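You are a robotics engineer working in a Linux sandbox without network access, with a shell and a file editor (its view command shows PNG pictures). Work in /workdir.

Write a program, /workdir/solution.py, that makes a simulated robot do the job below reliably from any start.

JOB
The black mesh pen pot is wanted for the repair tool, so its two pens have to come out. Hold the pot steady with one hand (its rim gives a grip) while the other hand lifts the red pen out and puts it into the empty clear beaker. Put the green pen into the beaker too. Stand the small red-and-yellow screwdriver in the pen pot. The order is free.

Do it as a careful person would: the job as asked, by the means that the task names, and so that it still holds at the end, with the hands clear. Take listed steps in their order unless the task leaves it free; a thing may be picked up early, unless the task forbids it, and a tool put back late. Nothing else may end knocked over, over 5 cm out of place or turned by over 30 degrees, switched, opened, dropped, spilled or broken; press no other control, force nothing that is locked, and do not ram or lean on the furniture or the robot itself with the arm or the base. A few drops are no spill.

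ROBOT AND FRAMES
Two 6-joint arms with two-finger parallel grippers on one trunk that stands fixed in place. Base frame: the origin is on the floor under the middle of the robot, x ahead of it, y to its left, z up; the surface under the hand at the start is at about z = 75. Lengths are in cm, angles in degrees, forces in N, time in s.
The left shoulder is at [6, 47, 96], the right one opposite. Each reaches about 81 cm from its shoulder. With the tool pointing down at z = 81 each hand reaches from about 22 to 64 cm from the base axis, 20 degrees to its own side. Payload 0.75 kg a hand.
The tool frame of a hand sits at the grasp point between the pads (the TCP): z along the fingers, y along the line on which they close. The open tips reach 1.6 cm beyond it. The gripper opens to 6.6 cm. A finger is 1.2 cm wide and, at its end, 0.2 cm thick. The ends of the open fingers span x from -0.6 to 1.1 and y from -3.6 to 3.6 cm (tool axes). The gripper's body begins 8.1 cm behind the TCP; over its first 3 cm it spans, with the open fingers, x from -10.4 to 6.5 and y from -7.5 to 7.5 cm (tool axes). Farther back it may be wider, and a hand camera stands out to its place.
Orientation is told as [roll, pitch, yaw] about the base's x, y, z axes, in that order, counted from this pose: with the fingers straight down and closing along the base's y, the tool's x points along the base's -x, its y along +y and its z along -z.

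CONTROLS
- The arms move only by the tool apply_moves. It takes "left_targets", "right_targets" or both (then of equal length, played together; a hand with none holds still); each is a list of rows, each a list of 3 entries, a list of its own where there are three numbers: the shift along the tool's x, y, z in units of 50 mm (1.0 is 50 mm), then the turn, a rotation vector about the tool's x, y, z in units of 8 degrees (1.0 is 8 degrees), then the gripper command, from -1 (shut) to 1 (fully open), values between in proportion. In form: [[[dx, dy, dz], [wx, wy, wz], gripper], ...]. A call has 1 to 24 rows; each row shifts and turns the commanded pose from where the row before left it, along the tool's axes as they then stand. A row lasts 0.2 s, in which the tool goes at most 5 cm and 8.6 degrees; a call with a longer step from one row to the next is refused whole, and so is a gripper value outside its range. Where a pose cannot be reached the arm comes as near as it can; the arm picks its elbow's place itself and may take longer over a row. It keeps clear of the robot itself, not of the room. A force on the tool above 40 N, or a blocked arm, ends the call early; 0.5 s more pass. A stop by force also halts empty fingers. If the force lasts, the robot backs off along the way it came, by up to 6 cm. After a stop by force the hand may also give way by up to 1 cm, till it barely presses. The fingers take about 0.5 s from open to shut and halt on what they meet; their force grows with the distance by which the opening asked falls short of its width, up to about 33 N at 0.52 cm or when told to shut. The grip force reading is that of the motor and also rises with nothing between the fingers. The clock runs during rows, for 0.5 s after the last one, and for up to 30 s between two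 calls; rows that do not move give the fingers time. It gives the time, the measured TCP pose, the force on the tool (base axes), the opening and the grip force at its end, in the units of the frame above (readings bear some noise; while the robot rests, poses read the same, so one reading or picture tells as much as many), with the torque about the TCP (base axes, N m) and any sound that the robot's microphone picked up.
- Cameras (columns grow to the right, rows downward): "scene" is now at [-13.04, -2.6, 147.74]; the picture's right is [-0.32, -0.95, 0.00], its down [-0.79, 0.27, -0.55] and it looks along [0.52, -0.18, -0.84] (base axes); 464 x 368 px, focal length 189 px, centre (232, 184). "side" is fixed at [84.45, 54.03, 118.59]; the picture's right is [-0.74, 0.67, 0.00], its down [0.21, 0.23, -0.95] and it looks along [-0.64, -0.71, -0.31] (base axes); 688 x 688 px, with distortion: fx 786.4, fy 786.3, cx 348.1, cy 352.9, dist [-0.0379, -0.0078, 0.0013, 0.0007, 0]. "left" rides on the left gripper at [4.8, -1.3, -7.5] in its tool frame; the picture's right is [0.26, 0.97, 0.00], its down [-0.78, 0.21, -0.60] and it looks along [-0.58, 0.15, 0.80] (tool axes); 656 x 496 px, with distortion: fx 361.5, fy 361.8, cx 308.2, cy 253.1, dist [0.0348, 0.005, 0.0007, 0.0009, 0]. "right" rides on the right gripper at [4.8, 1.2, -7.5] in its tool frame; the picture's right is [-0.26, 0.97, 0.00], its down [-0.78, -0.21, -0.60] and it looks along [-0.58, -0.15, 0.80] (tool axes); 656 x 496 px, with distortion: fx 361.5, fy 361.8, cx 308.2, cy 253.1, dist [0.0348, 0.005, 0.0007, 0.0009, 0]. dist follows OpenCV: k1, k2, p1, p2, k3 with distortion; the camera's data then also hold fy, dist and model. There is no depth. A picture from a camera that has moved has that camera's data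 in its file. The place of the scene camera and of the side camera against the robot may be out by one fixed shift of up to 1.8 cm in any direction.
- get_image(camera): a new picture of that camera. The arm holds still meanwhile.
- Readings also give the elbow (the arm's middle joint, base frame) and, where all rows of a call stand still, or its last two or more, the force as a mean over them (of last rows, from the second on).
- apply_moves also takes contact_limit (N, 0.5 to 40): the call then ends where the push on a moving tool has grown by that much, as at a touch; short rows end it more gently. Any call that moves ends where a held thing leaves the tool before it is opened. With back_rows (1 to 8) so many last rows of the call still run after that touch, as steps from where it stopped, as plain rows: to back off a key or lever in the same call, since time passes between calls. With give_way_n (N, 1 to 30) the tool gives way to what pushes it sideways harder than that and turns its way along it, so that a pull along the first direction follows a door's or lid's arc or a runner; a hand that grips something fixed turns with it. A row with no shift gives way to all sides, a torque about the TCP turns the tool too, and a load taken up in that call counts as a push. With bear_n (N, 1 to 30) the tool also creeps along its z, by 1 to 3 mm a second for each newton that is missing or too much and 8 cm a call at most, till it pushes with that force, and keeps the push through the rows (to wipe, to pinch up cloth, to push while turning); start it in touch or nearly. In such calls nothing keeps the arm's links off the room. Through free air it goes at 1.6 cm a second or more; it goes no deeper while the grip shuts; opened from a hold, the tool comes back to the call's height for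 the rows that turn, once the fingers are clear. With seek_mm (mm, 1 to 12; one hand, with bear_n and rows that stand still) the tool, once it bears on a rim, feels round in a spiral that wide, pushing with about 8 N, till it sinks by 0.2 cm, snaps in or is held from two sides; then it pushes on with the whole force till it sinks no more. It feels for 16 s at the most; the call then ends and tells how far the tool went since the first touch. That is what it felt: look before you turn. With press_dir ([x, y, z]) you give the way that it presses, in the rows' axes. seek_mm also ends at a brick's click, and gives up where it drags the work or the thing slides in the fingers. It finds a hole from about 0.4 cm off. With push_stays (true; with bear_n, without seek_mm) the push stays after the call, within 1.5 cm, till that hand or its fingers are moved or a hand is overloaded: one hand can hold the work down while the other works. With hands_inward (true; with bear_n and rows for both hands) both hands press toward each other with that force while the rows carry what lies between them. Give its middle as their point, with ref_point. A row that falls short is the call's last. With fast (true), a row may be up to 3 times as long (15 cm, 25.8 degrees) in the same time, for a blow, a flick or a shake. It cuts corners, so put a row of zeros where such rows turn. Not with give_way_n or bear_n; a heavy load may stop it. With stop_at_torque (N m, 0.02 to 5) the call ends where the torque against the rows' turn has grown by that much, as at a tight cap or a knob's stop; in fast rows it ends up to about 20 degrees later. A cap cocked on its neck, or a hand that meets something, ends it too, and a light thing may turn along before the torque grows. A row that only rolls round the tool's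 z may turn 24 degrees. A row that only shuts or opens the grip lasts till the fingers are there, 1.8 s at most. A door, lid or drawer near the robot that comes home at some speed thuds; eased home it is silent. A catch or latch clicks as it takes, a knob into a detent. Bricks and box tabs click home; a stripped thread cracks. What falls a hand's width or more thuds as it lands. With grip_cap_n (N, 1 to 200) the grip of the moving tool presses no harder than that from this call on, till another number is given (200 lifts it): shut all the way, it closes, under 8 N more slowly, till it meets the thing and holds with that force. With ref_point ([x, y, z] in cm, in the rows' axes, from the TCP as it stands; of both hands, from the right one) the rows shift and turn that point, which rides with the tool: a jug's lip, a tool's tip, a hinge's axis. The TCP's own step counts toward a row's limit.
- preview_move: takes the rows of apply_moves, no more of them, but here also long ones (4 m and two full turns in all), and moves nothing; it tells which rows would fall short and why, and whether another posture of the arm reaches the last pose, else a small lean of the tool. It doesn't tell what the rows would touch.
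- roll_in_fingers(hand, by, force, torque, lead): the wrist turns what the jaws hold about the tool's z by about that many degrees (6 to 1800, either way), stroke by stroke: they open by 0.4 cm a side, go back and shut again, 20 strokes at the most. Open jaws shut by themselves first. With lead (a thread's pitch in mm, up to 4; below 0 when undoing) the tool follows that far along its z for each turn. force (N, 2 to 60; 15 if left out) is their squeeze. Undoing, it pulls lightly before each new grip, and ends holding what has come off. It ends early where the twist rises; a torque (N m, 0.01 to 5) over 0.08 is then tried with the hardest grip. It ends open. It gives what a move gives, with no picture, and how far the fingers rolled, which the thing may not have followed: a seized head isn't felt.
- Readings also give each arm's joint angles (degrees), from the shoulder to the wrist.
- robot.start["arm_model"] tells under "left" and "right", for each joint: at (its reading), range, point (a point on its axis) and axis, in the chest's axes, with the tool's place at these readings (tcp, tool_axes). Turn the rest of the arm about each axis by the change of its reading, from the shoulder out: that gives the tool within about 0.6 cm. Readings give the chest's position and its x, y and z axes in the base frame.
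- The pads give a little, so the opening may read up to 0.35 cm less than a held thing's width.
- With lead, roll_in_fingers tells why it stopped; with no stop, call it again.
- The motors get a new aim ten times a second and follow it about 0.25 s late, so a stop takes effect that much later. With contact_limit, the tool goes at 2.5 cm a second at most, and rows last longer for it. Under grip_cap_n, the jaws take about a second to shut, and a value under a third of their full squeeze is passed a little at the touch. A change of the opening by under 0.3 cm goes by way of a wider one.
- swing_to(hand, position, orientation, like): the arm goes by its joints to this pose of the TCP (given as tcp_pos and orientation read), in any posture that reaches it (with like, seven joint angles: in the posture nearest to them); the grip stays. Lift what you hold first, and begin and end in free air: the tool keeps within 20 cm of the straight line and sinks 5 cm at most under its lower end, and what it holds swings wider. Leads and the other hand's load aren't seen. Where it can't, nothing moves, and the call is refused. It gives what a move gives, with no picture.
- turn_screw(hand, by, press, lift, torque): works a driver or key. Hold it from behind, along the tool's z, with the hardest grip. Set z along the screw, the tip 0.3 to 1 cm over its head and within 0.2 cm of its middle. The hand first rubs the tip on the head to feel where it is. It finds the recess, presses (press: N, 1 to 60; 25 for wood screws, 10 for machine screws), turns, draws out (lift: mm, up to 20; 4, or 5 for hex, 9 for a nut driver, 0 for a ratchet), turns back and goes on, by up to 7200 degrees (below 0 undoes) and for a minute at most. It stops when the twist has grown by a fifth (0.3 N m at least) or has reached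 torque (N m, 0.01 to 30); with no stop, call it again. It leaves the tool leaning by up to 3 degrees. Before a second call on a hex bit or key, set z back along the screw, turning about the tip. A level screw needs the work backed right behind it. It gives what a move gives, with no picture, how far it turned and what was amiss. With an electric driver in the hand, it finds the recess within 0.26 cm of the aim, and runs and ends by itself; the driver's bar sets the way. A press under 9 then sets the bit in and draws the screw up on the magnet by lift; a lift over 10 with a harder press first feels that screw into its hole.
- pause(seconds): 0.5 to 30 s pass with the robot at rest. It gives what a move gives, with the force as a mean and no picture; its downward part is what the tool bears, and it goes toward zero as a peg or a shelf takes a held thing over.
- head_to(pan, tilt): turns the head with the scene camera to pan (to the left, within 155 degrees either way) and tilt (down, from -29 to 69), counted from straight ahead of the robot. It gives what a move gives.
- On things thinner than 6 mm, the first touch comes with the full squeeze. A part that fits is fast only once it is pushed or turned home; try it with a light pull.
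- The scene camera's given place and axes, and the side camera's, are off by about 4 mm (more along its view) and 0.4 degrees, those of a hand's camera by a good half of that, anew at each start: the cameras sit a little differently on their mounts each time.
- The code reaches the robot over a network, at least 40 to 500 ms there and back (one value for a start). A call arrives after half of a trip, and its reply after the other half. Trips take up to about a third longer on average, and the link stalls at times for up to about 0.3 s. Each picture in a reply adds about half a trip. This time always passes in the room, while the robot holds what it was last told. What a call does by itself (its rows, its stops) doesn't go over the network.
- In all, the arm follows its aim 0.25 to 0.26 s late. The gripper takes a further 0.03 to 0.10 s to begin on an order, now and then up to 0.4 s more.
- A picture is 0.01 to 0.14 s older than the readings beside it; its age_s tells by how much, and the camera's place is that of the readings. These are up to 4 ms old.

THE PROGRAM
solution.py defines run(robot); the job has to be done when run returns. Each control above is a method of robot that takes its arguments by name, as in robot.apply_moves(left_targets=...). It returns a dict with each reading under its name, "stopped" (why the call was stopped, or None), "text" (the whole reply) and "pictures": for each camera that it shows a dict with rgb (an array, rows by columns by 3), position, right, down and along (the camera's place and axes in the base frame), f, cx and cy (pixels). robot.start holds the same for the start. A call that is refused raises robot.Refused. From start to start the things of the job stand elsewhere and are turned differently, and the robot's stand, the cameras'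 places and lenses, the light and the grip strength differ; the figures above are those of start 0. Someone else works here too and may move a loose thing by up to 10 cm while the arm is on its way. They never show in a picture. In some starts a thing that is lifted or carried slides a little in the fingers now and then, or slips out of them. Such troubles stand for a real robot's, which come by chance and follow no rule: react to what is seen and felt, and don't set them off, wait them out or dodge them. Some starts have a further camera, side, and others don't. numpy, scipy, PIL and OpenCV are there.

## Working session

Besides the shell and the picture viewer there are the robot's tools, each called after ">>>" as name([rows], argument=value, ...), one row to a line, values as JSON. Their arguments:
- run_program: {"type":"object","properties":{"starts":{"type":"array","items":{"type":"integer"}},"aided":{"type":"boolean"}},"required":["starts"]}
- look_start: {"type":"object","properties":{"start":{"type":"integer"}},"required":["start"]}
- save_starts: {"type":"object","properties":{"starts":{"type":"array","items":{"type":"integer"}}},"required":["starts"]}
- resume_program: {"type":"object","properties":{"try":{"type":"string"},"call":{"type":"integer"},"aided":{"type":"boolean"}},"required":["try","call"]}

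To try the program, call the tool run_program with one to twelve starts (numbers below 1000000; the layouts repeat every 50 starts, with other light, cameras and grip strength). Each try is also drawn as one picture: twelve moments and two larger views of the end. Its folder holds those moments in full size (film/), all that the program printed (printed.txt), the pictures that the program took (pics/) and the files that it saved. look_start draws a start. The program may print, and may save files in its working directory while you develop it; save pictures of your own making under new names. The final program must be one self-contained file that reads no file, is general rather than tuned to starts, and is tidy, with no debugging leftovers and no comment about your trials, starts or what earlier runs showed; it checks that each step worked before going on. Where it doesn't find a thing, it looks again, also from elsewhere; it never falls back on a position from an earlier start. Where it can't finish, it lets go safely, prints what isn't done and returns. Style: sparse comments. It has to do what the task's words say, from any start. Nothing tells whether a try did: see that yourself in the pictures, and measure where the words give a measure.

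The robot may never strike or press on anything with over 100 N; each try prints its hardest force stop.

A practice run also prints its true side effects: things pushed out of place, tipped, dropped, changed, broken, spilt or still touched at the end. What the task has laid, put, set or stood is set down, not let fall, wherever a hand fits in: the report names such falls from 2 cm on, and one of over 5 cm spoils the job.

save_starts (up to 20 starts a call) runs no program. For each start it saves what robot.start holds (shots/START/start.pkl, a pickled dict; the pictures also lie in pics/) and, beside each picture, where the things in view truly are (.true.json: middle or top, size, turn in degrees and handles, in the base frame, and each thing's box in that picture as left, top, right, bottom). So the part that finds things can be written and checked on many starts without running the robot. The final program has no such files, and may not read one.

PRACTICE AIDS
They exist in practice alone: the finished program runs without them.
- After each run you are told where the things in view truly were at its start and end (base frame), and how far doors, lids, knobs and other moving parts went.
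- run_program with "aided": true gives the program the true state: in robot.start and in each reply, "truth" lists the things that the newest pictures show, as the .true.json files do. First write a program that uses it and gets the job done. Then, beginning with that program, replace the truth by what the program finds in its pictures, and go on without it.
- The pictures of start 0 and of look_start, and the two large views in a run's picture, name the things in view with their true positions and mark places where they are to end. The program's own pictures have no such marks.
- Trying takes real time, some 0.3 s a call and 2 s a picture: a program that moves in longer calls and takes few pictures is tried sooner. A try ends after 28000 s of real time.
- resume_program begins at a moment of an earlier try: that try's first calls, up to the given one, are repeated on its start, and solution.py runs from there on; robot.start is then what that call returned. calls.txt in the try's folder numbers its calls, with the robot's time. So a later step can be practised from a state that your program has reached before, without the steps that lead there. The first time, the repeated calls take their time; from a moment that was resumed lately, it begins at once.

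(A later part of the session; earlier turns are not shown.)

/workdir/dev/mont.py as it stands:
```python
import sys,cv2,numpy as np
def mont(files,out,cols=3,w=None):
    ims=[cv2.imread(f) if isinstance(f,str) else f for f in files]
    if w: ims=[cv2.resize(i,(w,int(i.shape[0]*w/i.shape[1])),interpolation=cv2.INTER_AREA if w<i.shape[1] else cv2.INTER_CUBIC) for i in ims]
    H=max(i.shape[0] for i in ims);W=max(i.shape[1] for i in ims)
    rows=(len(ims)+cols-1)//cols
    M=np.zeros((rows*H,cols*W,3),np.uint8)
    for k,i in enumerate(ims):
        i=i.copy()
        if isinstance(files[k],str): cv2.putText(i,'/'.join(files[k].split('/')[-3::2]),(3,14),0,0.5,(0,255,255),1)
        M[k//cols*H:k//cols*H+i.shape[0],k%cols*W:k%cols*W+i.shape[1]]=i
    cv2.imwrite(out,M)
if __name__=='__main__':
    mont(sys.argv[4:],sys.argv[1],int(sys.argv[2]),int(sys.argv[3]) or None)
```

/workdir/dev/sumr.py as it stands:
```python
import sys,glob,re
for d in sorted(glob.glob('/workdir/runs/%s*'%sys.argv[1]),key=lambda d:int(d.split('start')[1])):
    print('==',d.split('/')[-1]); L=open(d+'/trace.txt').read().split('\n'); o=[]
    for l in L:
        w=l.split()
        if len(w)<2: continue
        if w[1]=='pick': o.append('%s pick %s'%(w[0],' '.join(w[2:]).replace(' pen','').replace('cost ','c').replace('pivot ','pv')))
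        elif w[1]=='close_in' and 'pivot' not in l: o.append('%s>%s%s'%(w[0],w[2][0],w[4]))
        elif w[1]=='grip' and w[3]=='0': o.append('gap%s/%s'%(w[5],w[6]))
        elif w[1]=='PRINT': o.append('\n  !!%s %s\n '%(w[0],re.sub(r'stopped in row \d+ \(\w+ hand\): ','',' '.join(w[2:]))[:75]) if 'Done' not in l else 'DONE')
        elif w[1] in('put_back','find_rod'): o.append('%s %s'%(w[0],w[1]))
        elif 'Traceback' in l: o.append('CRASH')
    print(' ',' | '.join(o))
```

>>> run_program(starts=[88,72,17,34,25,32,37,20], aided=true)

```text
start 88: the program ran to its end; ended at 352 s after 166 calls; force stops 0; side effects: none; picture: runs/024_start88/film.png
truly, at the start (base frame, cm): pen pot middle [25.1, 5.9, 79.9], turned -92.0 degrees; pen middle [24.2, 5.2, 81.4], turned -91.0 degrees; beaker top [31.0, 29.7, 75.4], turned 17.0 degrees; pen middle [26.1, 5.2, 81.4], turned -95.0 degrees; red screwdriver middle [58.1, -7.2, 75.7], turned -151.0 degrees; pen pot top [25.1, 5.9, 75.4], turned -92.0 degrees; lab beaker middle [30.8, 29.6, 79.7], turned 17.0 degrees; thumb stick middle [47.6, 3.0, 78.2], turned to -0.0 degrees (shut 0.0, open 20.0); pair of tweezers middle [48.2, -14.9, 75.5], turned -134.0 degrees; ribbon cable middle [50.4, 0.7, 77.7], turned to 0.1 degrees (shut 0.0, open 50.0); tweezer leg middle [47.8, -16.1, 75.5], turned to -0.0 degrees (shut 0.0, open 4.0); ribbon loop middle [52.1, -0.3, 78.1], turned to -0.0 degrees (shut 0.0, open 50.0); worn battery pack middle [46.8, 0.6, 75.3], turned -34.0 degrees; flex contact pad middle [54.6, -2.7, 78.3], turned to 1.5 degrees (shut 0.0, open 50.0); swivel cap middle [52.9, -10.1, 75.8], turned to -0.0 degrees (shut 0.0, open 360.0); thumb stick middle [53.7, 6.1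, 78.3], turned to -0.0 degrees (shut 0.0, open 20.0)
truly, at the end (base frame, cm): pen pot middle [25.3, 6.0, 79.9], turned -86.0 degrees; pen middle [31.9, 29.3, 81.5], turned -51.0 degrees; beaker top [31.0, 29.7, 75.4], turned 17.0 degrees; pen middle [30.0, 28.2, 82.0], turned -129.0 degrees; red screwdriver middle [25.3, 6.5, 80.2], turned 101.0 degrees; pen pot top [25.3, 6.0, 75.4], turned -86.0 degrees; lab beaker middle [30.8, 29.7, 79.7], turned 17.0 degrees; iron's power key middle [47.8, 46.6, 77.2], slid to -0.0 (shut 0.0, open 0.2); swivel cap middle [24.8, 9.3, 85.4], turned to 2.8 degrees (shut 0.0, open 360.0); cordless soldering iron middle [47.8, 46.7, 76.2], turned -90.0 degrees; green circuit board middle [54.2, 41.0, 75.6], turned -90.0 degrees; soldering tray middle [51.5, 46.0, 75.7], turned -90.0 degrees; red circuit board middle [46.5, -52.0, 75.3], turned -90.0 degrees; tweezer leg middle [47.8, -16.1, 75.5], turned to -0.0 degrees (shut 0.0, open 4.0); pair of tweezers middle [48.2, -14.9, 75.5], turned -134.0 degrees; test key middle [63.7, -42.4, 76.8], slid to -0.0 (shut 0.0, open 0.2)
truly, parts that move: thumb stick turns from 0 (shut) to 20 (open) degrees: -0 at the start, -0 to -0 on the way, -0 at the end; ribbon cable turns from 0 (shut) to 50 (open) degrees: 0.1 at the start, 0.1 to 0.1 on the way, 0.1 at the end; tweezer leg turns from 0 (shut) to 4 (open) degrees: -0 at the start, -0 to -0 on the way, -0 at the end; ribbon loop turns from 0 (shut) to 50 (open) degrees: -0 at the start, -0 to -0 on the way, -0 at the end; flex contact pad turns from 0 (shut) to 50 (open) degrees: 1.5 at the start, 1.5 to 1.7 on the way, 1.7 at the end; swivel cap turns from 0 (shut) to 360 (open) degrees: -0 at the start, -0 to 2.8 on the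 way, 2.8 at the end; thumb stick turns from 0 (shut) to 20 (open) degrees: -0 at the start, -0 to -0 on the way, -0 at the end; iron's power key slides from 0 (shut) to 2 (open) mm: -0 at the start, -0 to -0 on the way, -0 at the end
166 Done: both pens are in the beaker and the screwdriver stands in the pen pot.

start 72: the program ran to its end; ended at 349 s after 181 calls; force stops 0; side effects: none; picture: runs/024_start72/film.png
truly, at the start (base frame, cm): pen pot middle [35.3, -3.3, 79.9], turned -65.0 degrees; pen middle [34.9, -4.3, 81.4], turned -64.0 degrees; beaker top [35.1, 24.6, 75.4], turned -8.0 degrees; pen middle [36.5, -3.5, 81.4], turned -68.0 degrees; red screwdriver middle [58.1, -12.2, 75.7], turned -151.0 degrees; pen pot top [35.3, -3.3, 75.4], turned -65.0 degrees; lab beaker middle [34.9, 24.6, 79.7], turned -8.0 degrees; pair of tweezers middle [48.2, -19.9, 75.5], turned -134.0 degrees; tweezer leg middle [47.8, -21.1, 75.5], turned to -0.0 degrees (shut 0.0, open 4.0); thumb stick middle [47.6, -2.0, 78.2], turned to -0.0 degrees (shut 0.0, open 20.0); ribbon cable middle [50.4, -4.3, 77.7], turned to 0.1 degrees (shut 0.0, open 50.0); worn battery pack middle [46.8, -4.4, 75.3], turned -34.0 degrees; ribbon loop middle [52.1, -5.3, 78.1], turned to -0.0 degrees (shut 0.0, open 50.0); swivel cap middle [52.9, -15.1, 75.8], turned to -0.0 degrees (shut 0.0, open 360.0); flex contact pad middle [54.6, -7.6, 78.3], turned to 1.5 degrees (shut 0.0, open 50.0); inner frame middle [54.3, -19.3, 75.7], turned -123.0 degrees
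truly, at the end (base frame, cm): pen pot middle [35.2, -3.1, 79.9], turned -68.0 degrees; pen middle [33.9, 24.7, 81.5], turned -142.0 degrees; beaker top [35.1, 24.6, 75.4], turned -8.0 degrees; pen middle [33.9, 23.2, 82.0], turned -122.0 degrees; red screwdriver middle [34.5, -2.6, 80.2], turned 153.0 degrees; pen pot top [35.2, -3.1, 75.4], turned -68.0 degrees; lab beaker middle [34.9, 24.6, 79.7], turned -8.0 degrees; iron's power key middle [47.8, 41.6, 77.2], slid to -0.0 (shut 0.0, open 0.2); cordless soldering iron middle [47.8, 41.7, 76.2], turned -90.0 degrees; soldering tray middle [51.5, 41.0, 75.7], turned -90.0 degrees; tweezer leg middle [47.8, -21.1, 75.5], turned to -0.0 degrees (shut 0.0, open 4.0); pair of tweezers middle [48.2, -19.9, 75.5], turned -134.0 degrees; green circuit board middle [54.2, 36.0, 75.6], turned -90.0 degrees; inner frame middle [54.3, -19.3, 75.7], turned -123.0 degrees; swivel cap middle [32.3, -1.4, 85.6], turned to 0.4 degrees (shut 0.0, open 360.0); red circuit board middle [46.5, -57.0, 75.3], turned -90.0 degrees
truly, parts that move: tweezer leg turns from 0 (shut) to 4 (open) degrees: -0 at the start, -0 to -0 on the way, -0 at the end; thumb stick turns from 0 (shut) to 20 (open) degrees: -0 at the start, -0 to -0 on the way, -0 at the end; ribbon cable turns from 0 (shut) to 50 (open) degrees: 0.1 at the start, 0.1 to 0.1 on the way, 0.1 at the end; ribbon loop turns from 0 (shut) to 50 (open) degrees: -0 at the start, -0 to -0 on the way, -0 at the end; swivel cap turns from 0 (shut) to 360 (open) degrees: -0 at the start, -0 to 0.7 on the way, 0.4 at the end; flex contact pad turns from 0 (shut) to 50 (open) degrees: 1.5 at the start, 1.5 to 1.5 on the way, 1.5 at the end; thumb stick turns from 0 (shut) to 20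 (open) degrees: -0 at the start, -0 to -0 on the way, -0 at the end; thumb stick turns from 0 (shut) to 20 (open) degrees: -0 at the start, -0 to -0 on the way, -0 at the end
38 Setback: something is in the way of the left hand.
51 Setback: something is in the way of the left hand.
65 Setback: something is in the way of the left hand.
181 Done: both pens are in the beaker and the screwdriver stands in the pen pot.

start 17: the program ran to its end; ended at 415 s after 210 calls; force stops 0; side effects: none; picture: runs/024_start17/film.png
truly, at the start (base frame, cm): pen pot middle [27.3, -14.7, 79.9], turned -160.0 degrees; pen middle [26.3, -14.2, 81.4], turned -160.0 degrees; beaker top [28.0, -2.5, 75.4], turned 37.0 degrees; pen middle [27.0, -15.9, 81.4], turned -163.0 degrees; red screwdriver middle [53.1, -17.2, 75.7], turned -151.0 degrees; pen pot top [27.3, -14.7, 75.4], turned -160.0 degrees; lab beaker middle [27.9, -2.6, 79.7], turned 37.0 degrees; thumb stick middle [42.6, -7.0, 78.2], turned to -0.0 degrees (shut 0.0, open 20.0); ribbon cable middle [45.4, -9.3, 77.7], turned to 0.1 degrees (shut 0.0, open 50.0); worn battery pack middle [41.8, -9.4, 75.3], turned -34.0 degrees; thumb stick middle [48.7, -3.9, 78.3], turned to -0.0 degrees (shut 0.0, open 20.0); ribbon loop middle [47.1, -10.3, 78.1], turned to -0.0 degrees (shut 0.0, open 50.0); opened gamepad middle [46.6, -6.7, 76.6], turned -90.0 degrees; flex contact pad middle [49.6, -12.7, 78.3], turned to 1.5 degrees (shut 0.0, open 50.0); flex tail middle [52.3, -7.4, 78.4], turned to -0.0 degrees (shut 0.0, open 50.0); key board middle [50.6, -9.1, 77.2], turned -90.0 degrees
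truly, at the end (base frame, cm): pen pot middle [27.5, -14.6, 79.9], turned -166.0 degrees; pen middle [26.8, -1.5, 82.0], turned 170.0 degrees; beaker top [28.0, -2.5, 75.4], turned 37.0 degrees; pen middle [26.2, -2.4, 82.2], turned 174.0 degrees; red screwdriver middle [27.4, -15.2, 79.9], turned 104.0 degrees; pen pot top [27.5, -14.6, 75.4], turned -166.0 degrees; cordless soldering iron middle [42.8, 36.7, 76.2], turned -90.0 degrees; swivel cap middle [26.6, -11.9, 84.7], turned to -2.7 degrees (shut 0.0, open 360.0); tweezer leg middle [42.8, -26.1, 75.5], turned to -0.0 degrees (shut 0.0, open 4.0); pair of tweezers middle [43.2, -24.9, 75.5], turned -134.0 degrees; soldering tray middle [46.5, 36.0, 75.7], turned -90.0 degrees; green circuit board middle [49.2, 31.0, 75.6], turned -90.0 degrees; inner frame middle [49.3, -24.3, 75.7], turned -123.0 degrees; flex contact pad middle [49.6, -12.7, 78.3], turned to 1.5 degrees (shut 0.0, open 50.0); solder reel middle [57.9, 42.2, 76.2], turned -130.0 degrees; ribbon loop middle [47.1, -10.3, 78.1], turned to -0.0 degrees (shut 0.0, open 50.0)
truly, parts that move: thumb stick turns from 0 (shut) to 20 (open) degrees: -0 at the start, -0 to -0 on the way, -0 at the end; ribbon cable turns from 0 (shut) to 50 (open) degrees: 0.1 at the start, 0.1 to 0.1 on the way, 0.1 at the end; thumb stick turns from 0 (shut) to 20 (open) degrees: -0 at the start, -0 to -0 on the way, -0 at the end; ribbon loop turns from 0 (shut) to 50 (open) degrees: -0 at the start, -0 to -0 on the way, -0 at the end; flex contact pad turns from 0 (shut) to 50 (open) degrees: 1.5 at the start, 1.5 to 1.5 on the way, 1.5 at the end; flex tail turns from 0 (shut) to 50 (open) degrees: -0 at the start, -0 to -0 on the way, -0 at the end; tweezer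 leg turns from 0 (shut) to 4 (open) degrees: -0 at the start, -0 to -0 on the way, -0 at the end; swivel cap turns from 0 (shut) to 360 (open) degrees: -0 at the start, -2.7 to -0 on the way, -2.7 at the end
44 Setback: something is in the way of the right hand.
158 Setback: the right arm stopped: stopped in row 12 (right hand): the held thing left the tool; the commanded po
159 Setback: the screwdriver is not in the fingers.
210 Done: both pens are in the beaker and the screwdriver stands in the pen pot.

start 34: the program ran to its end; ended at 300 s after 125 calls; force stops 0; side effects: none; picture: runs/024_start34/film.png
truly, at the start (base frame, cm): pen pot middle [27.6, -3.0, 79.9], turned 6.0 degrees; pen middle [28.4, -3.8, 81.4], turned 6.0 degrees; beaker top [25.8, 7.6, 75.4], turned -157.0 degrees; pen middle [28.2, -2.0, 81.4], turned 3.0 degrees; red screwdriver middle [53.1, -7.2, 75.7], turned -151.0 degrees; pen pot top [27.6, -3.0, 75.4], turned 6.0 degrees; lab beaker middle [26.0, 7.7, 79.7], turned -157.0 degrees; pair of tweezers middle [43.2, -14.9, 75.5], turned -134.0 degrees; tweezer leg middle [42.8, -16.1, 75.5], turned to -0.0 degrees (shut 0.0, open 4.0); thumb stick middle [42.6, 3.0, 78.2], turned to -0.0 degrees (shut 0.0, open 20.0); swivel cap middle [47.9, -10.1, 75.8], turned to -0.0 degrees (shut 0.0, open 360.0); ribbon loop middle [47.1, -0.3, 78.1], turned to -0.0 degrees (shut 0.0, open 50.0); ribbon cable middle [45.4, 0.7, 77.7], turned to 0.1 degrees (shut 0.0, open 50.0); flex contact pad middle [49.6, -2.7, 78.3], turned to 1.5 degrees (shut 0.0, open 50.0); inner frame middle [49.3, -14.3, 75.7], turned -123.0 degrees; worn battery pack middle [41.8, 0.6, 75.3], turned -34.0 degrees
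truly, at the end (base frame, cm): pen pot middle [27.8, -3.1, 79.9], turned 1.0 degrees; pen middle [24.1, 6.1, 82.3], turned -135.0 degrees; beaker top [25.8, 7.6, 75.4], turned -157.0 degrees; pen middle [25.6, 6.8, 81.5], turned -116.0 degrees; red screwdriver middle [27.9, -2.4, 80.2], turned 139.0 degrees; pen pot top [27.8, -3.1, 75.4], turned 1.0 degrees; iron's power key middle [42.8, 46.6, 77.2], slid to -0.0 (shut 0.0, open 0.2); cordless soldering iron middle [42.8, 46.7, 76.2], turned -90.0 degrees; green circuit board middle [49.2, 41.0, 75.6], turned -90.0 degrees; soldering tray middle [46.5, 46.0, 75.7], turned -90.0 degrees; red circuit board middle [41.5, -52.0, 75.3], turned -90.0 degrees; tweezer leg middle [42.8, -16.1, 75.5], turned to -0.0 degrees (shut 0.0, open 4.0); pair of tweezers middle [43.2, -14.9, 75.5], turned -134.0 degrees; test key middle [58.7, -42.4, 76.8], slid to -0.0 (shut 0.0, open 0.2); inner frame middle [49.3, -14.3, 75.7], turned -123.0 degrees; battery tester middle [61.2, -40.0, 75.9], turned -90.0 degrees
truly, parts that move: tweezer leg turns from 0 (shut) to 4 (open) degrees: -0 at the start, -0 to -0 on the way, -0 at the end; thumb stick turns from 0 (shut) to 20 (open) degrees: -0 at the start, -0 to -0 on the way, -0 at the end; swivel cap turns from 0 (shut) to 360 (open) degrees: -0 at the start, -0 to 1.1 on the way, 1.1 at the end; ribbon loop turns from 0 (shut) to 50 (open) degrees: -0 at the start, -0 to -0 on the way, -0 at the end; ribbon cable turns from 0 (shut) to 50 (open) degrees: 0.1 at the start, 0.1 to 0.1 on the way, 0.1 at the end; flex contact pad turns from 0 (shut) to 50 (open) degrees: 1.5 at the start, 1.5 to 1.5 on the way, 1.5 at the end; thumb stick turns from 0 (shut) to 20 (open) degrees: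 -0 at the start, -0 to -0 on the way, -0 at the end; thumb stick turns from 0 (shut) to 20 (open) degrees: -0 at the start, -0 to -0 on the way, -0 at the end
70 Setback: the red pen is not where it was.
125 Done: both pens are in the beaker and the screwdriver stands in the pen pot.

start 25: the program ran to its end; ended at 406 s after 204 calls; force stops 0; side effects: none; picture: runs/024_start25/film.png
truly, at the start (base frame, cm): pen pot middle [24.3, -14.2, 79.9], turned 46.0 degrees; pen middle [25.4, -14.3, 81.4], turned 46.0 degrees; beaker top [27.4, 16.2, 75.4], turned 164.0 degrees; pen middle [24.1, -13.0, 81.4], turned 43.0 degrees; red screwdriver middle [53.1, -12.2, 75.7], turned -151.0 degrees; pen pot top [24.3, -14.2, 75.4], turned 46.0 degrees; thumb stick middle [42.6, -2.0, 78.2], turned to -0.0 degrees (shut 0.0, open 20.0); lab beaker middle [27.6, 16.2, 79.7], turned 164.0 degrees; ribbon cable middle [45.4, -4.3, 77.7], turned to 0.1 degrees (shut 0.0, open 50.0); thumb stick middle [48.7, 1.1, 78.3], turned to -0.0 degrees (shut 0.0, open 20.0); ribbon loop middle [47.1, -5.3, 78.1], turned to -0.0 degrees (shut 0.0, open 50.0); opened gamepad middle [46.6, -1.6, 76.6], turned -90.0 degrees; worn battery pack middle [41.8, -4.4, 75.3], turned -34.0 degrees; flex tail middle [52.3, -2.4, 78.4], turned to -0.0 degrees (shut 0.0, open 50.0); flex contact pad middle [49.6, -7.6, 78.3], turned to 1.5 degrees (shut 0.0, open 50.0); key board middle [50.6, -4.1, 77.2], turned -90.0 degrees
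truly, at the end (base frame, cm): pen pot middle [24.4, -14.6, 79.9], turned 42.0 degrees; pen middle [27.9, 17.0, 81.5], turned 35.0 degrees; beaker top [27.4, 16.2, 75.4], turned 164.0 degrees; pen middle [29.4, 15.7, 82.1], turned -31.0 degrees; red screwdriver middle [24.9, -15.4, 79.9], turned 170.0 degrees; pen pot top [24.4, -14.6, 75.4], turned 42.0 degrees; swivel cap middle [21.7, -14.9, 84.8], turned to -16.1 degrees (shut 0.0, open 360.0); cordless soldering iron middle [42.8, 41.7, 76.2], turned -90.0 degrees; soldering tray middle [46.5, 41.0, 75.7], turned -90.0 degrees; green circuit board middle [49.2, 36.0, 75.6], turned -90.0 degrees; tweezer leg middle [42.8, -21.1, 75.5], turned to -0.0 degrees (shut 0.0, open 4.0); pair of tweezers middle [43.2, -19.9, 75.5], turned -134.0 degrees; lab beaker middle [27.6, 16.2, 79.7], turned 164.0 degrees; inner frame middle [49.3, -19.3, 75.7], turned -123.0 degrees; test key middle [58.7, -47.4, 76.8], slid to -0.0 (shut 0.0, open 0.2); red circuit board middle [41.5, -57.0, 75.3], turned -90.0 degrees
truly, parts that move: thumb stick turns from 0 (shut) to 20 (open) degrees: -0 at the start, -0 to -0 on the way, -0 at the end; ribbon cable turns from 0 (shut) to 50 (open) degrees: 0.1 at the start, 0.1 to 0.1 on the way, 0.1 at the end; thumb stick turns from 0 (shut) to 20 (open) degrees: -0 at the start, -0 to -0 on the way, -0 at the end; ribbon loop turns from 0 (shut) to 50 (open) degrees: -0 at the start, -0 to -0 on the way, -0 at the end; flex tail turns from 0 (shut) to 50 (open) degrees: -0 at the start, -0 to -0 on the way, -0 at the end; flex contact pad turns from 0 (shut) to 50 (open) degrees: 1.5 at the start, 1.5 to 1.6 on the way, 1.6 at the end; tweezer leg turns from 0 (shut) to 4 (open)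 degrees: -0 at the start, -0 to -0 on the way, -0 at the end; test key slides from 0 (shut) to 2 (open) mm: -0 at the start, -0 to -0 on the way, -0 at the end
66 Setback: something is in the way of the left hand.
102 Setback: the left arm stopped: stopped in row 10 (left hand): the held thing left the tool; the commanded pose
103 Setback: the red pen is not in the fingers.
204 Done: both pens are in the beaker and the screwdriver stands in the pen pot.

start 32: the program ran to its end; ended at 312 s after 151 calls; force stops 0; side effects: none; picture: runs/024_start32/film.png
truly, at the start (base frame, cm): pen pot middle [31.7, 5.1, 79.9], turned -12.0 degrees; pen middle [32.3, 4.1, 81.4], turned -11.0 degrees; beaker top [33.1, 29.7, 75.4], turned 65.0 degrees; pen middle [32.6, 5.9, 81.4], turned -15.0 degrees; red screwdriver middle [53.1, -7.2, 75.7], turned -151.0 degrees; pen pot top [31.7, 5.1, 75.4], turned -12.0 degrees; lab beaker middle [33.0, 29.5, 79.7], turned 65.0 degrees; thumb stick middle [42.6, 3.0, 78.2], turned to -0.0 degrees (shut 0.0, open 20.0); ribbon cable middle [45.4, 0.7, 77.7], turned to 0.1 degrees (shut 0.0, open 50.0); ribbon loop middle [47.1, -0.3, 78.1], turned to -0.0 degrees (shut 0.0, open 50.0); worn battery pack middle [41.8, 0.6, 75.3], turned -34.0 degrees; flex contact pad middle [49.6, -2.6, 78.3], turned to 1.5 degrees (shut 0.0, open 50.0); pair of tweezers middle [43.2, -14.9, 75.5], turned -134.0 degrees; tweezer leg middle [42.8, -16.1, 75.5], turned to -0.0 degrees (shut 0.0, open 4.0); thumb stick middle [48.7, 6.1, 78.3], turned to -0.0 degrees (shut 0.0, open 20.0); opened gamepad middle [46.6, 3.4, 76.6], turned -90.0 degrees
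truly, at the end (base frame, cm): pen pot middle [31.3, 5.0, 79.9], turned -22.0 degrees; pen middle [31.9, 29.8, 81.6], turned -136.0 degrees; beaker top [33.1, 29.7, 75.4], turned 65.0 degrees; pen middle [33.7, 29.3, 81.6], turned -1.0 degrees; red screwdriver middle [30.5, 5.5, 80.3], turned 106.0 degrees; pen pot top [31.3, 5.0, 75.4], turned -22.0 degrees; lab beaker middle [33.0, 29.5, 79.7], turned 65.0 degrees; cordless soldering iron middle [42.8, 46.7, 76.2], turned -90.0 degrees; swivel cap middle [29.8, 8.1, 85.6], turned to -0.6 degrees (shut 0.0, open 360.0); green circuit board middle [49.2, 41.0, 75.6], turned -90.0 degrees; soldering tray middle [46.5, 46.0, 75.7], turned -90.0 degrees; red circuit board middle [41.5, -52.0, 75.3], turned -90.0 degrees; test key middle [58.7, -42.4, 76.8], slid to -0.0 (shut 0.0, open 0.2); tweezer leg middle [42.8, -16.1, 75.5], turned to -0.0 degrees (shut 0.0, open 4.0); pair of tweezers middle [43.2, -14.9, 75.5], turned -133.0 degrees; blue circuit board middle [58.5, 44.0, 75.3], turned -90.0 degrees
truly, parts that move: thumb stick turns from 0 (shut) to 20 (open) degrees: -0 at the start, -0 to -0 on the way, -0 at the end; ribbon cable turns from 0 (shut) to 50 (open) degrees: 0.1 at the start, 0.1 to 0.1 on the way, 0.1 at the end; ribbon loop turns from 0 (shut) to 50 (open) degrees: -0 at the start, -0 to -0 on the way, -0 at the end; flex contact pad turns from 0 (shut) to 50 (open) degrees: 1.5 at the start, 1.5 to 1.7 on the way, 1.7 at the end; tweezer leg turns from 0 (shut) to 4 (open) degrees: -0 at the start, -0 to -0 on the way, -0 at the end; thumb stick turns from 0 (shut) to 20 (open) degrees: -0 at the start, -0 to -0 on the way, -0 at the end; iron's power key slides from 0 (shut) to 2 (open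) mm: -0 at the start, -0 to -0 on the way, -0 at the end; test key slides from 0 (shut) to 2 (open) mm: -0 at the start, -0 to -0 on the way, -0 at the end
151 Done: both pens are in the beaker and the screwdriver stands in the pen pot.

start 37: the program ran to its end; ended at 388 s after 166 calls; force stops 0; side effects: none; picture: runs/024_start37/film.png
truly, at the start (base frame, cm): pen pot middle [28.8, -2.8, 79.9], turned -102.0 degrees; pen middle [27.8, -3.4, 81.4], turned -101.0 degrees; beaker top [30.2, 12.6, 75.4], turned 176.0 degrees; pen middle [29.6, -3.7, 81.4], turned -105.0 degrees; red screwdriver middle [53.1, -12.2, 75.7], turned -151.0 degrees; pen pot top [28.8, -2.8, 75.4], turned -102.0 degrees; lab beaker middle [30.4, 12.6, 79.7], turned 176.0 degrees; thumb stick middle [42.6, -2.0, 78.2], turned to -0.0 degrees (shut 0.0, open 20.0); pair of tweezers middle [43.2, -19.9, 75.5], turned -134.0 degrees; thumb stick middle [48.7, 1.1, 78.3], turned to -0.0 degrees (shut 0.0, open 20.0); tweezer leg middle [42.8, -21.1, 75.5], turned to -0.0 degrees (shut 0.0, open 4.0); ribbon cable middle [45.4, -4.3, 77.7], turned to 0.1 degrees (shut 0.0, open 50.0); ribbon loop middle [47.1, -5.3, 78.1], turned to -0.0 degrees (shut 0.0, open 50.0); opened gamepad middle [46.6, -1.6, 76.6], turned -90.0 degrees; flex contact pad middle [49.6, -7.6, 78.3], turned to 1.5 degrees (shut 0.0, open 50.0); worn battery pack middle [41.8, -4.4, 75.3], turned -34.0 degrees
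truly, at the end (base frame, cm): pen pot middle [29.4, -2.6, 79.9], turned -89.0 degrees; pen middle [29.4, 12.5, 81.5], turned -165.0 degrees; beaker top [30.2, 12.6, 75.4], turned 176.0 degrees; pen middle [28.9, 11.2, 82.1], turned -175.0 degrees; red screwdriver middle [29.4, -3.3, 79.9], turned 94.0 degrees; pen pot top [29.4, -2.6, 75.4], turned -89.0 degrees; cordless soldering iron middle [42.8, 41.7, 76.2], turned -90.0 degrees; soldering tray middle [46.5, 41.0, 75.7], turned -90.0 degrees; green circuit board middle [49.2, 36.0, 75.6], turned -90.0 degrees; tweezer leg middle [42.8, -21.1, 75.5], turned to -0.0 degrees (shut 0.0, open 4.0); pair of tweezers middle [43.2, -19.9, 75.5], turned -134.0 degrees; inner frame middle [49.3, -19.4, 75.7], turned -124.0 degrees; lab beaker middle [30.4, 12.6, 79.7], turned 176.0 degrees; test key middle [58.7, -47.4, 76.8], slid to -0.0 (shut 0.0, open 0.2); red circuit board middle [41.5, -57.0, 75.3], turned -90.0 degrees; blue circuit board middle [58.5, 39.0, 75.3], turned -90.0 degrees
truly, parts that move: thumb stick turns from 0 (shut) to 20 (open) degrees: -0 at the start, -0 to -0 on the way, -0 at the end; thumb stick turns from 0 (shut) to 20 (open) degrees: -0 at the start, -0 to -0 on the way, -0 at the end; tweezer leg turns from 0 (shut) to 4 (open) degrees: -0 at the start, -0 to -0 on the way, -0 at the end; ribbon cable turns from 0 (shut) to 50 (open) degrees: 0.1 at the start, 0.1 to 0.1 on the way, 0.1 at the end; ribbon loop turns from 0 (shut) to 50 (open) degrees: -0 at the start, -0 to -0 on the way, -0 at the end; flex contact pad turns from 0 (shut) to 50 (open) degrees: 1.5 at the start, 1.5 to 1.6 on the way, 1.6 at the end; flex tail turns from 0 (shut) to 50 (open) degrees: -0 at the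 start, -0 to -0 on the way, -0 at the end; test key slides from 0 (shut) to 2 (open) mm: -0 at the start, -0 to -0 on the way, -0 at the end
166 Done: both pens are in the beaker and the screwdriver stands in the pen pot.

start 20: the program ran to its end; ended at 348 s after 162 calls; force stops 0; side effects: none; picture: runs/024_start20/film.png
truly, at the start (base frame, cm): pen pot middle [27.8, -17.6, 79.9], turned -67.0 degrees; pen middle [27.3, -18.6, 81.4], turned -67.0 degrees; beaker top [22.5, 10.1, 75.4], turned -100.0 degrees; pen middle [29.0, -17.9, 81.4], turned -70.0 degrees; red screwdriver middle [53.1, -12.2, 75.7], turned -151.0 degrees; pen pot top [27.8, -17.6, 75.4], turned -67.0 degrees; lab beaker middle [22.5, 10.3, 79.7], turned -100.0 degrees; thumb stick middle [42.6, -2.0, 78.2], turned to -0.0 degrees (shut 0.0, open 20.0); ribbon cable middle [45.4, -4.3, 77.7], turned to 0.1 degrees (shut 0.0, open 50.0); thumb stick middle [48.7, 1.1, 78.3], turned to -0.0 degrees (shut 0.0, open 20.0); worn battery pack middle [41.8, -4.4, 75.3], turned -34.0 degrees; ribbon loop middle [47.1, -5.3, 78.1], turned to -0.0 degrees (shut 0.0, open 50.0); opened gamepad middle [46.6, -1.6, 76.6], turned -90.0 degrees; flex contact pad middle [49.6, -7.6, 78.3], turned to 1.5 degrees (shut 0.0, open 50.0); flex tail middle [52.3, -2.4, 78.4], turned to -0.0 degrees (shut 0.0, open 50.0); key board middle [50.6, -4.1, 77.2], turned -90.0 degrees
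truly, at the end (base frame, cm): pen pot middle [27.7, -17.4, 79.9], turned -72.0 degrees; pen middle [22.6, 9.2, 81.5], turned -68.0 degrees; beaker top [22.5, 10.1, 75.4], turned -100.0 degrees; pen middle [24.1, 9.0, 82.1], turned -82.0 degrees; red screwdriver middle [27.8, -17.4, 80.1], turned 146.0 degrees; pen pot top [27.7, -17.4, 75.4], turned -72.0 degrees; swivel cap middle [25.3, -15.7, 85.2], turned to 0.7 degrees (shut 0.0, open 360.0); iron's power key middle [42.8, 41.6, 77.2], slid to -0.0 (shut 0.0, open 0.2); cordless soldering iron middle [42.8, 41.7, 76.2], turned -90.0 degrees; soldering tray middle [46.5, 41.0, 75.7], turned -90.0 degrees; green circuit board middle [49.2, 36.0, 75.6], turned -90.0 degrees; tweezer leg middle [42.8, -21.1, 75.5], turned to -0.0 degrees (shut 0.0, open 4.0); pair of tweezers middle [43.2, -19.9, 75.5], turned -134.0 degrees; inner frame middle [49.3, -19.3, 75.7], turned -123.0 degrees; test key middle [58.7, -47.4, 76.8], slid to -0.0 (shut 0.0, open 0.2); red circuit board middle [41.5, -57.0, 75.3], turned -90.0 degrees
truly, parts that move: thumb stick turns from 0 (shut) to 20 (open) degrees: -0 at the start, -0 to -0 on the way, -0 at the end; ribbon cable turns from 0 (shut) to 50 (open) degrees: 0.1 at the start, 0.1 to 0.1 on the way, 0.1 at the end; thumb stick turns from 0 (shut) to 20 (open) degrees: -0 at the start, -0 to -0 on the way, -0 at the end; ribbon loop turns from 0 (shut) to 50 (open) degrees: -0 at the start, -0 to -0 on the way, -0 at the end; flex contact pad turns from 0 (shut) to 50 (open) degrees: 1.5 at the start, 1.5 to 1.6 on the way, 1.6 at the end; flex tail turns from 0 (shut) to 50 (open) degrees: -0 at the start, -0 to -0 on the way, -0 at the end; tweezer leg turns from 0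 (shut) to 4 (open) degrees: -0 at the start, -0 to -0 on the way, -0 at the end; iron's power key slides from 0 (shut) to 2 (open) mm: -0 at the start, -0 to -0 on the way, -0 at the end
29 Setback: something is in the way of the left hand.
162 Done: both pens are in the beaker and the screwdriver stands in the pen pot.
```

```bash
cd /workdir; sed -i "s/elif w\[1\] in('put_back','find_rod')/elif w[1] in('find_rod',)/" dev/sumr.py; python dev/sumr.py 024
```

```text
== 024_start17
  9 find_rod | 17>l9.4 | gap0.57/11.6 | 31 pick right red c6.9 s 12.0 pv20 | 
  !!44 Setback: something is in the way of the right hand.
  | 47 pick right green c3.9 s 12.1 pv18 | gap0.78/26.8 | 68>r1.3 | 91 pick right red c3.6 s 12.1 pv14 | gap0.7/27.3 | 112>r2.7 | 131 find_rod | 135 pick right screwdriver c5.3 s 9.4 pv-68 | gap1.11/26.4 | 
  !!158 Setback: the right arm stopped: the held thing left the tool; the commanded
  | 
  !!159 Setback: the screwdriver is not in the fingers.
  | 159 find_rod | 175 pick right screwdriver c5.7 s 9.3 pv70 | gap1.16/27.4 | 196>r0.9 | DONE
== 024_start20
  13 find_rod | 21>l5.6 | 
  !!29 Setback: something is in the way of the left hand.
  | 36>l5.7 | gap0.48/13.3 | 49 pick right red c6.6 s 12.2 pv17 | gap0.78/33.3 | 73>r1.0 | 89 pick right green c3.2 s 12.1 pv17 | gap0.78/33.5 | 113>r2.6 | 126 find_rod | 131 pick right screwdriver c4.1 s 9.4 pv-68 | gap1.12/33.6 | 150>r2.5 | DONE
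== 024_start25
  13 find_rod | 20>r5.0 | gap0.49/13.7 | 37 pick left green c5.2 s 12.2 pv27 | gap0.8/33.2 | 59>l0.5 | 
  !!66 Setback: something is in the way of the left hand.
  | 71>l0.5 | 84 pick left red c3.4 s 12.2 pv12 | gap0.72/33.1 | 
  !!102 Setback: the left arm stopped: the held thing left the tool; the commanded 
  | 
  !!103 Setback: the red pen is not in the fingers.
  | 105 find_rod | 113>l5.2 | gap0.34/13.1 | 126 pick right red c9.7 s 12.2 pv-52 | gap0.72/32.9 | 145>r1.3 | 163 find_rod | 168 pick right screwdriver c3.8 s 9.6 pv66 | gap1.1/33.0 | 191>r0.7 | DONE
== 024_start32
  15 find_rod | 22>r7.6 | gap0.55/12.6 | 37 pick left green c8.7 s 12.2 pv25 | gap0.77/30.2 | 58>l0.5 | 72 pick left red c6.5 s 12.1 pv-52 | gap0.75/30.5 | 91>l1.6 | 107 find_rod | 112 pick right screwdriver c3.3 s 9.6 pv65 | gap1.1/29.3 | 136>r0.8 | DONE
== 024_start34
  12 find_rod | 18>r8.8 | gap0.71/23.0 | 30 pick left green c4.8 s 12.1 pv-50 | gap0.4/29.5 | 50>l0.5 | 
  !!70 Setback: the red pen is not where it was.
  | 72 find_rod | 83 find_rod | 88 pick right screwdriver c3.9 s 9.6 pv66 | gap1.09/29.9 | 111>r1.0 | DONE
== 024_start37
  9 find_rod | 17>l7.9 | gap0.68/25.2 | 31 pick right red c7.5 s 12.1 pv20 | gap0.75/31.3 | 53>r3.9 | 77 pick right green c4.4 s 12.1 pv18 | gap0.75/32.1 | 102>r2.8 | 118 find_rod | 123 pick right screwdriver c2.8 s 9.6 pv65 | gap1.12/31.9 | 148>r0.9 | DONE
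== 024_start72
  9 find_rod | 16>r13.9 | gap0.53/12.3 | 29 pick left red c12.6 s 9.6 pv-66 | 
  !!38 Setback: something is in the way of the left hand.
  | 41 pick left red c14.5 s 12.2 pv-86 | 
  !!51 Setback: something is in the way of the left hand.
  | 56 pick left red c12.7 s 12.1 pv-86 | 
  !!65 Setback: something is in the way of the left hand.
  | 68 pick left green c11.8 s 12.1 pv-83 | gap0.78/29.2 | 88>l1.0 | 104 pick left red c8.6 s 12.1 pv-75 | gap0.74/28.4 | 123>l1.7 | 138 find_rod | 143 pick right screwdriver c4.1 s 9.6 pv-68 | gap1.15/28.9 | 165>r0.9 | DONE
== 024_start88
  15 find_rod | 21>r12.4 | gap0.31/13.1 | 34 pick left green c11.8 s 12.1 pv-83 | gap0.78/33.3 | 53>l1.5 | 74>r10.0 | gap0.78/22.9 | 87 pick left red c5.8 s 12.1 pv-49 | gap0.77/33.1 | 107>l1.6 | 122 find_rod | 128 pick right screwdriver c4.3 s 9.6 pv67 | gap1.1/32.2 | 151>r0.8 | DONE
```

```bash
cd /workdir; awk '$1>=57 && $1<=68' runs/024_start25/trace.txt | cut -c1-150; echo; awk '$1>=21 && $1<=31' runs/024_start20/trace.txt | cut -c1-150; echo;  awk '$1>=29 && $1<=50' runs/024_start34/trace.txt | cut -c1-150
```

```text
58     beaker  q [0.89] [27.49 17.55 74.73] d [ 0.49  0.07 -0.1 ] tilt [-2.3  4.   1.3]
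58     held green pen cover 118 s 11.7 pv 32
59 close_in left cost 0.5 
60     held green pen cover 118 s 11.7 pv 32
60     beaker  q [0.32] [27.51 17.72 74.89] d [0.02 0.17 0.03] tilt [-2.3  2.9  1. ]
61       glide left [30.19 19.91 99.72] err [ 0.27  0.03 -0.02] F [10.0, -14.8, 1.6] gap 0.8
62       glide left [29.26 18.73 91.19] err [0.08 0.17 0.01] F [0.8, -2.0, 5.9] gap 0.76
63       glide left [29.24 18.76 90.46] err [-0.06 -0.16 -0.01] F [1.4, -1.3, 6.3] gap 0.76
64       glide left [29.14 18.61 89.72] err [-0.16  0.07  0.  ] F [1.8, -1.6, 7.3] gap 0.76
65       glide left [29.04 18.47 88.97] err [ 0.17 -0.01  0.55] F [0.1, -0.2, 16.8] gap 0.76
66       glide left [28.93 18.32 88.23] err [ 0.43 -0.13  1.22] F [0.7, 4.5, 29.1] gap 0.76
66 PRINT Setback: something is in the way of the left hand.
67       glide left [30.19 19.91 99.72] err [-0.52 -0.33 -1.93] F [-0.7, -0.7, -8.4] gap 0.76
67 stand left
68     held green pen cover 114 s 11.9 pv 31

21 close_in left cost 5.6 
22     pen pot  q [0.83] [ 27.42 -17.5   74.85] d [-0.12 -0.14 -0.2 ] tilt [ 2.1 -2.4 -0.5]
23       glide left [ 26.46 -13.33  88.87] err [-0.33 -0.04 -0.11] F [0.7, -26.6, -6.6] gap 2.58
24     pen pot  q [0.83] [ 27.48 -17.49  74.84] d [ 0.06  0.02 -0.08] tilt [ 2.3 -2.6 -0.9]
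25       glide left [ 26.51 -13.31  88.87] err [0.07 0.   0.21] F [-1.7, 22.7, 2.9] gap 2.58
26       glide left [ 27.17 -13.54  87.54] err [-0.11 -0.13  0.17] F [-2.6, 17.3, 4.2] gap 2.58
27       glide left [ 27.17 -13.54  87.54] err [ 0.01  0.05 -0.36] F [-0.7, -4.8, 3.4] gap 2.58
28       glide left [ 27.17 -13.54  87.54] err [ 0.12  0.16 -0.18] F [-1.2, 15.3, 2.5] gap 2.58
29       glide left [ 27.59 -13.53  86.74] err [-0.07 -0.25  0.57] F [-2.3, 7.6, 5.4] gap 2.58
29 PRINT Setback: something is in the way of the left hand.
30       glide left [ 26.51 -13.31  88.87] err [ 0.21  0.25 -0.56] F [3.7, -24.3, -7.4] gap 2.58
30 hold_pot

30     pen pot  q [0.88] [27.1  -3.57 74.88] d [-0.28 -0.54 -0.21] tilt [-0.4  3.6  0.8]
30     red pen q 0.81 [29.6  -5.75 75.33] [-0.48  0.27  0.83]
30     green pen q 0.97 [24.62 -2.27 75.32] [ 0.51 -0.11  0.85]
30 pick left green pen cost 4.8 s 12.1 pivot -50
31 close_in left cost 4.8 s 12.1 pivot -50 
32     pen pot  q [0.64] [27.83 -3.45 74.89] d [ 0.73  0.12 -0.05] tilt [-2.2  1.1  1. ]
32     track 2 red pen q 0.32 tool shift [0.24 0.11 0.16]
32     track 1 green pen q 0.47 tool shift [ 0.01 -0.    0.01]
33       glide left [34.59 -3.57 90.56] err [-0.07  0.01 -0.24] F [-17.4, 15.8, 2.0] gap 4.6
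34     pen pot  q [0.66] [27.97 -3.48 74.93] d [ 0.14 -0.03 -0.01] tilt [-2.4  0.6  0.8]
34     track 2 red pen q 0.29 tool shift [-0.02 -0.04  0.03]
34     track 1 green pen q 0.4 tool shift [-0.01  0.   -0.01]
35       glide left [34.71 -3.57 90.62] err [-0.14 -0.16 -0.02] F [-17.5, 15.4, 0.9] gap 4.6
36       grip left 1.6 gap 1.6 0.1
37       glide left [33.7  -3.34 88.91] err [0.15 0.11 0.17] F [16.9, -15.6, -4.9] gap 1.6
38       glide left [33.7  -3.34 88.91] err [ 0.02 -0.02 -0.06] F [-14.0, 15.2, 2.6] gap 1.6
39       glide left [33.33 -3.27 88.22] err [ 0.15 -0.06  0.12] F [14.7, -13.7, -5.0] gap 1.6
40       glide left [32.95 -3.18 87.6 ] err [-0.12  0.03 -0.1 ] F [17.0, -16.6, -5.6] gap 1.6
41       glide left [32.56 -3.09 86.97] err [-0.01  0.    0.1 ] F [5.2, -3.0, 4.8] gap 1.6
42       glide left [32.18 -3.   86.34] err [ 0.02 -0.08  0.06] F [4.5, -2.2, 5.2] gap 1.6
43       grip left 0 gap 0.4 29.5
44       glide left [32.95 -3.47 89.96] err [-0.1   0.16 -0.46] F [-1.7, 0.3, -7.9] gap 0.4
45       glide left [34.69 -4.39 98.26] err [ 0.01 -0.    0.23] F [-19.3, 18.9, -2.8] gap 0.4
46     held green pen cover 0 s 12.4 pv -51
46     held red pen cover 0 s 12.4 pv -51
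46 stand left
47     held green pen cover 0 s 12.4 pv -51
49     beaker  q [0.88] [25.53  6.91 74.33] d [ 0.18 -0.18 -0.51] tilt [-1.9  1.9  0.3]
49     held green pen cover 0 s 12.4 pv -51
50 close_in left cost 0.5 
```

```bash
cd /workdir; awk '$1>=50 && $1<=57' runs/024_start25/trace.txt | cut -c1-150; awk '$1>=68 && $1<=80' runs/024_start25/trace.txt | cut -c1-150; grep beaker runs/024_start25/trace.txt | cut -c1-150 | head -20; python dev/mont.py /tmp/m.jpg 3 520 runs/024_start25/ovl/0{58,60,72}.jpg runs/024_start34/ovl/0{30,34,46}.jpg
```

```text
50       glide left [ 26.94 -10.04  86.67] err [-0.06  0.03  0.07] F [0.4, 4.0, 3.9] gap 1.6
51       glide left [ 26.73 -10.29  86.01] err [ 0.   -0.03  0.17] F [-6.1, 15.0, 2.9] gap 1.6
52       grip left 0 gap 0.8 33.2
53       glide left [ 27.58 -10.1   89.75] err [-0.37  0.21 -0.57] F [-0.1, 1.0, -8.3] gap 0.8
54       glide left [29.58 -9.59 98.08] err [-0.01  0.05 -0.05] F [-10.8, 18.8, -5.7] gap 0.8
55     held green pen cover 117 s 11.7 pv 28
55     held red pen cover 0 s 17.0 pv 28
55 stand left
56     held green pen cover 120 s 11.6 pv 33
68     held green pen cover 114 s 11.9 pv 31
70     beaker  q [0.84] [27.65 17.64 74.88] d [0.16 0.09 0.01] tilt [-2.1  3.6  0.9]
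70     held green pen cover 115 s 11.9 pv 31
71 close_in left cost 0.5 
72     held green pen cover 112 s 11.9 pv 31
72     beaker  q [0.3] [27.67 17.75 74.97] d [0.01 0.11 0.03] tilt [-1.8  2.5  0.7]
73       glide left [31.25 19.25 99.98] err [0.17 0.02 0.13] F [7.9, -12.6, 3.4] gap 0.76
74       glide left [29.56 18.65 91.43] err [ 0.01 -0.05 -0.12] F [0.6, -1.5, 6.3] gap 0.76
75       glide left [29.42 18.56 90.61] err [-0.02  0.02 -0.02] F [1.5, -2.1, 6.0] gap 0.76
76       glide left [29.27 18.52 89.9 ] err [ 0.05 -0.05  0.12] F [1.1, -0.3, 5.3] gap 0.76
77       glide left [29.12 18.48 89.2 ] err [0.04 0.04 0.13] F [0.9, 1.8, 7.3] gap 0.76
78       glide left [28.97 18.44 88.49] err [ 0.34 -0.19  0.82] F [0.9, 3.0, 18.4] gap 0.76
79       grip left 1.9 gap 1.86 0.1
80       glide left [28.36 18.   93.37] err [-0.34  0.05 -0.11] F [1.0, -3.4, -5.8] gap 1.86
80 look_into left beaker 
8 find_vessel  beaker
11     beaker wide q [0.8] [26.64 17.44 74.52] d [-2.36  7.44 -0.48] tilt [-2.5  1.3 -0. ]
13     beaker  q [0.93] [27.   17.48 74.65] d [ 0.36  0.04 -0.11] tilt [-1.7  1.  -0. ]
58     beaker  q [0.89] [27.49 17.55 74.73] d [ 0.49  0.07 -0.1 ] tilt [-2.3  4.   1.3]
60     beaker  q [0.32] [27.51 17.72 74.89] d [0.02 0.17 0.03] tilt [-2.3  2.9  1. ]
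70     beaker  q [0.84] [27.65 17.64 74.88] d [0.16 0.09 0.01] tilt [-2.1  3.6  0.9]
72     beaker  q [0.3] [27.67 17.75 74.97] d [0.01 0.11 0.03] tilt [-1.8  2.5  0.7]
80 look_into left beaker 
82     beaker  q [0.95] [28.06 17.22 74.91] d [ 0.41 -0.41 -0.03] tilt [-2.2  3.6  0.8]
144     beaker  q [0.74] [27.98 16.54 74.99] d [-0.08 -0.68  0.04] tilt [-0.1 -1.4 -0.5]
146     beaker  q [0.03] [27.74 16.66 75.07] d [-0.24  0.11  0.07] tilt [-0.7 -2.  -0.4]
160 look_into left beaker 
163     beaker  q [0.82] [28.55 16.54 75.34] d [ 0.58 -0.01  0.34] tilt [-3.1  5.8  0.6]
204 PRINT Done: both pens are in the beaker and the screwdriver stands in the pen pot.
```

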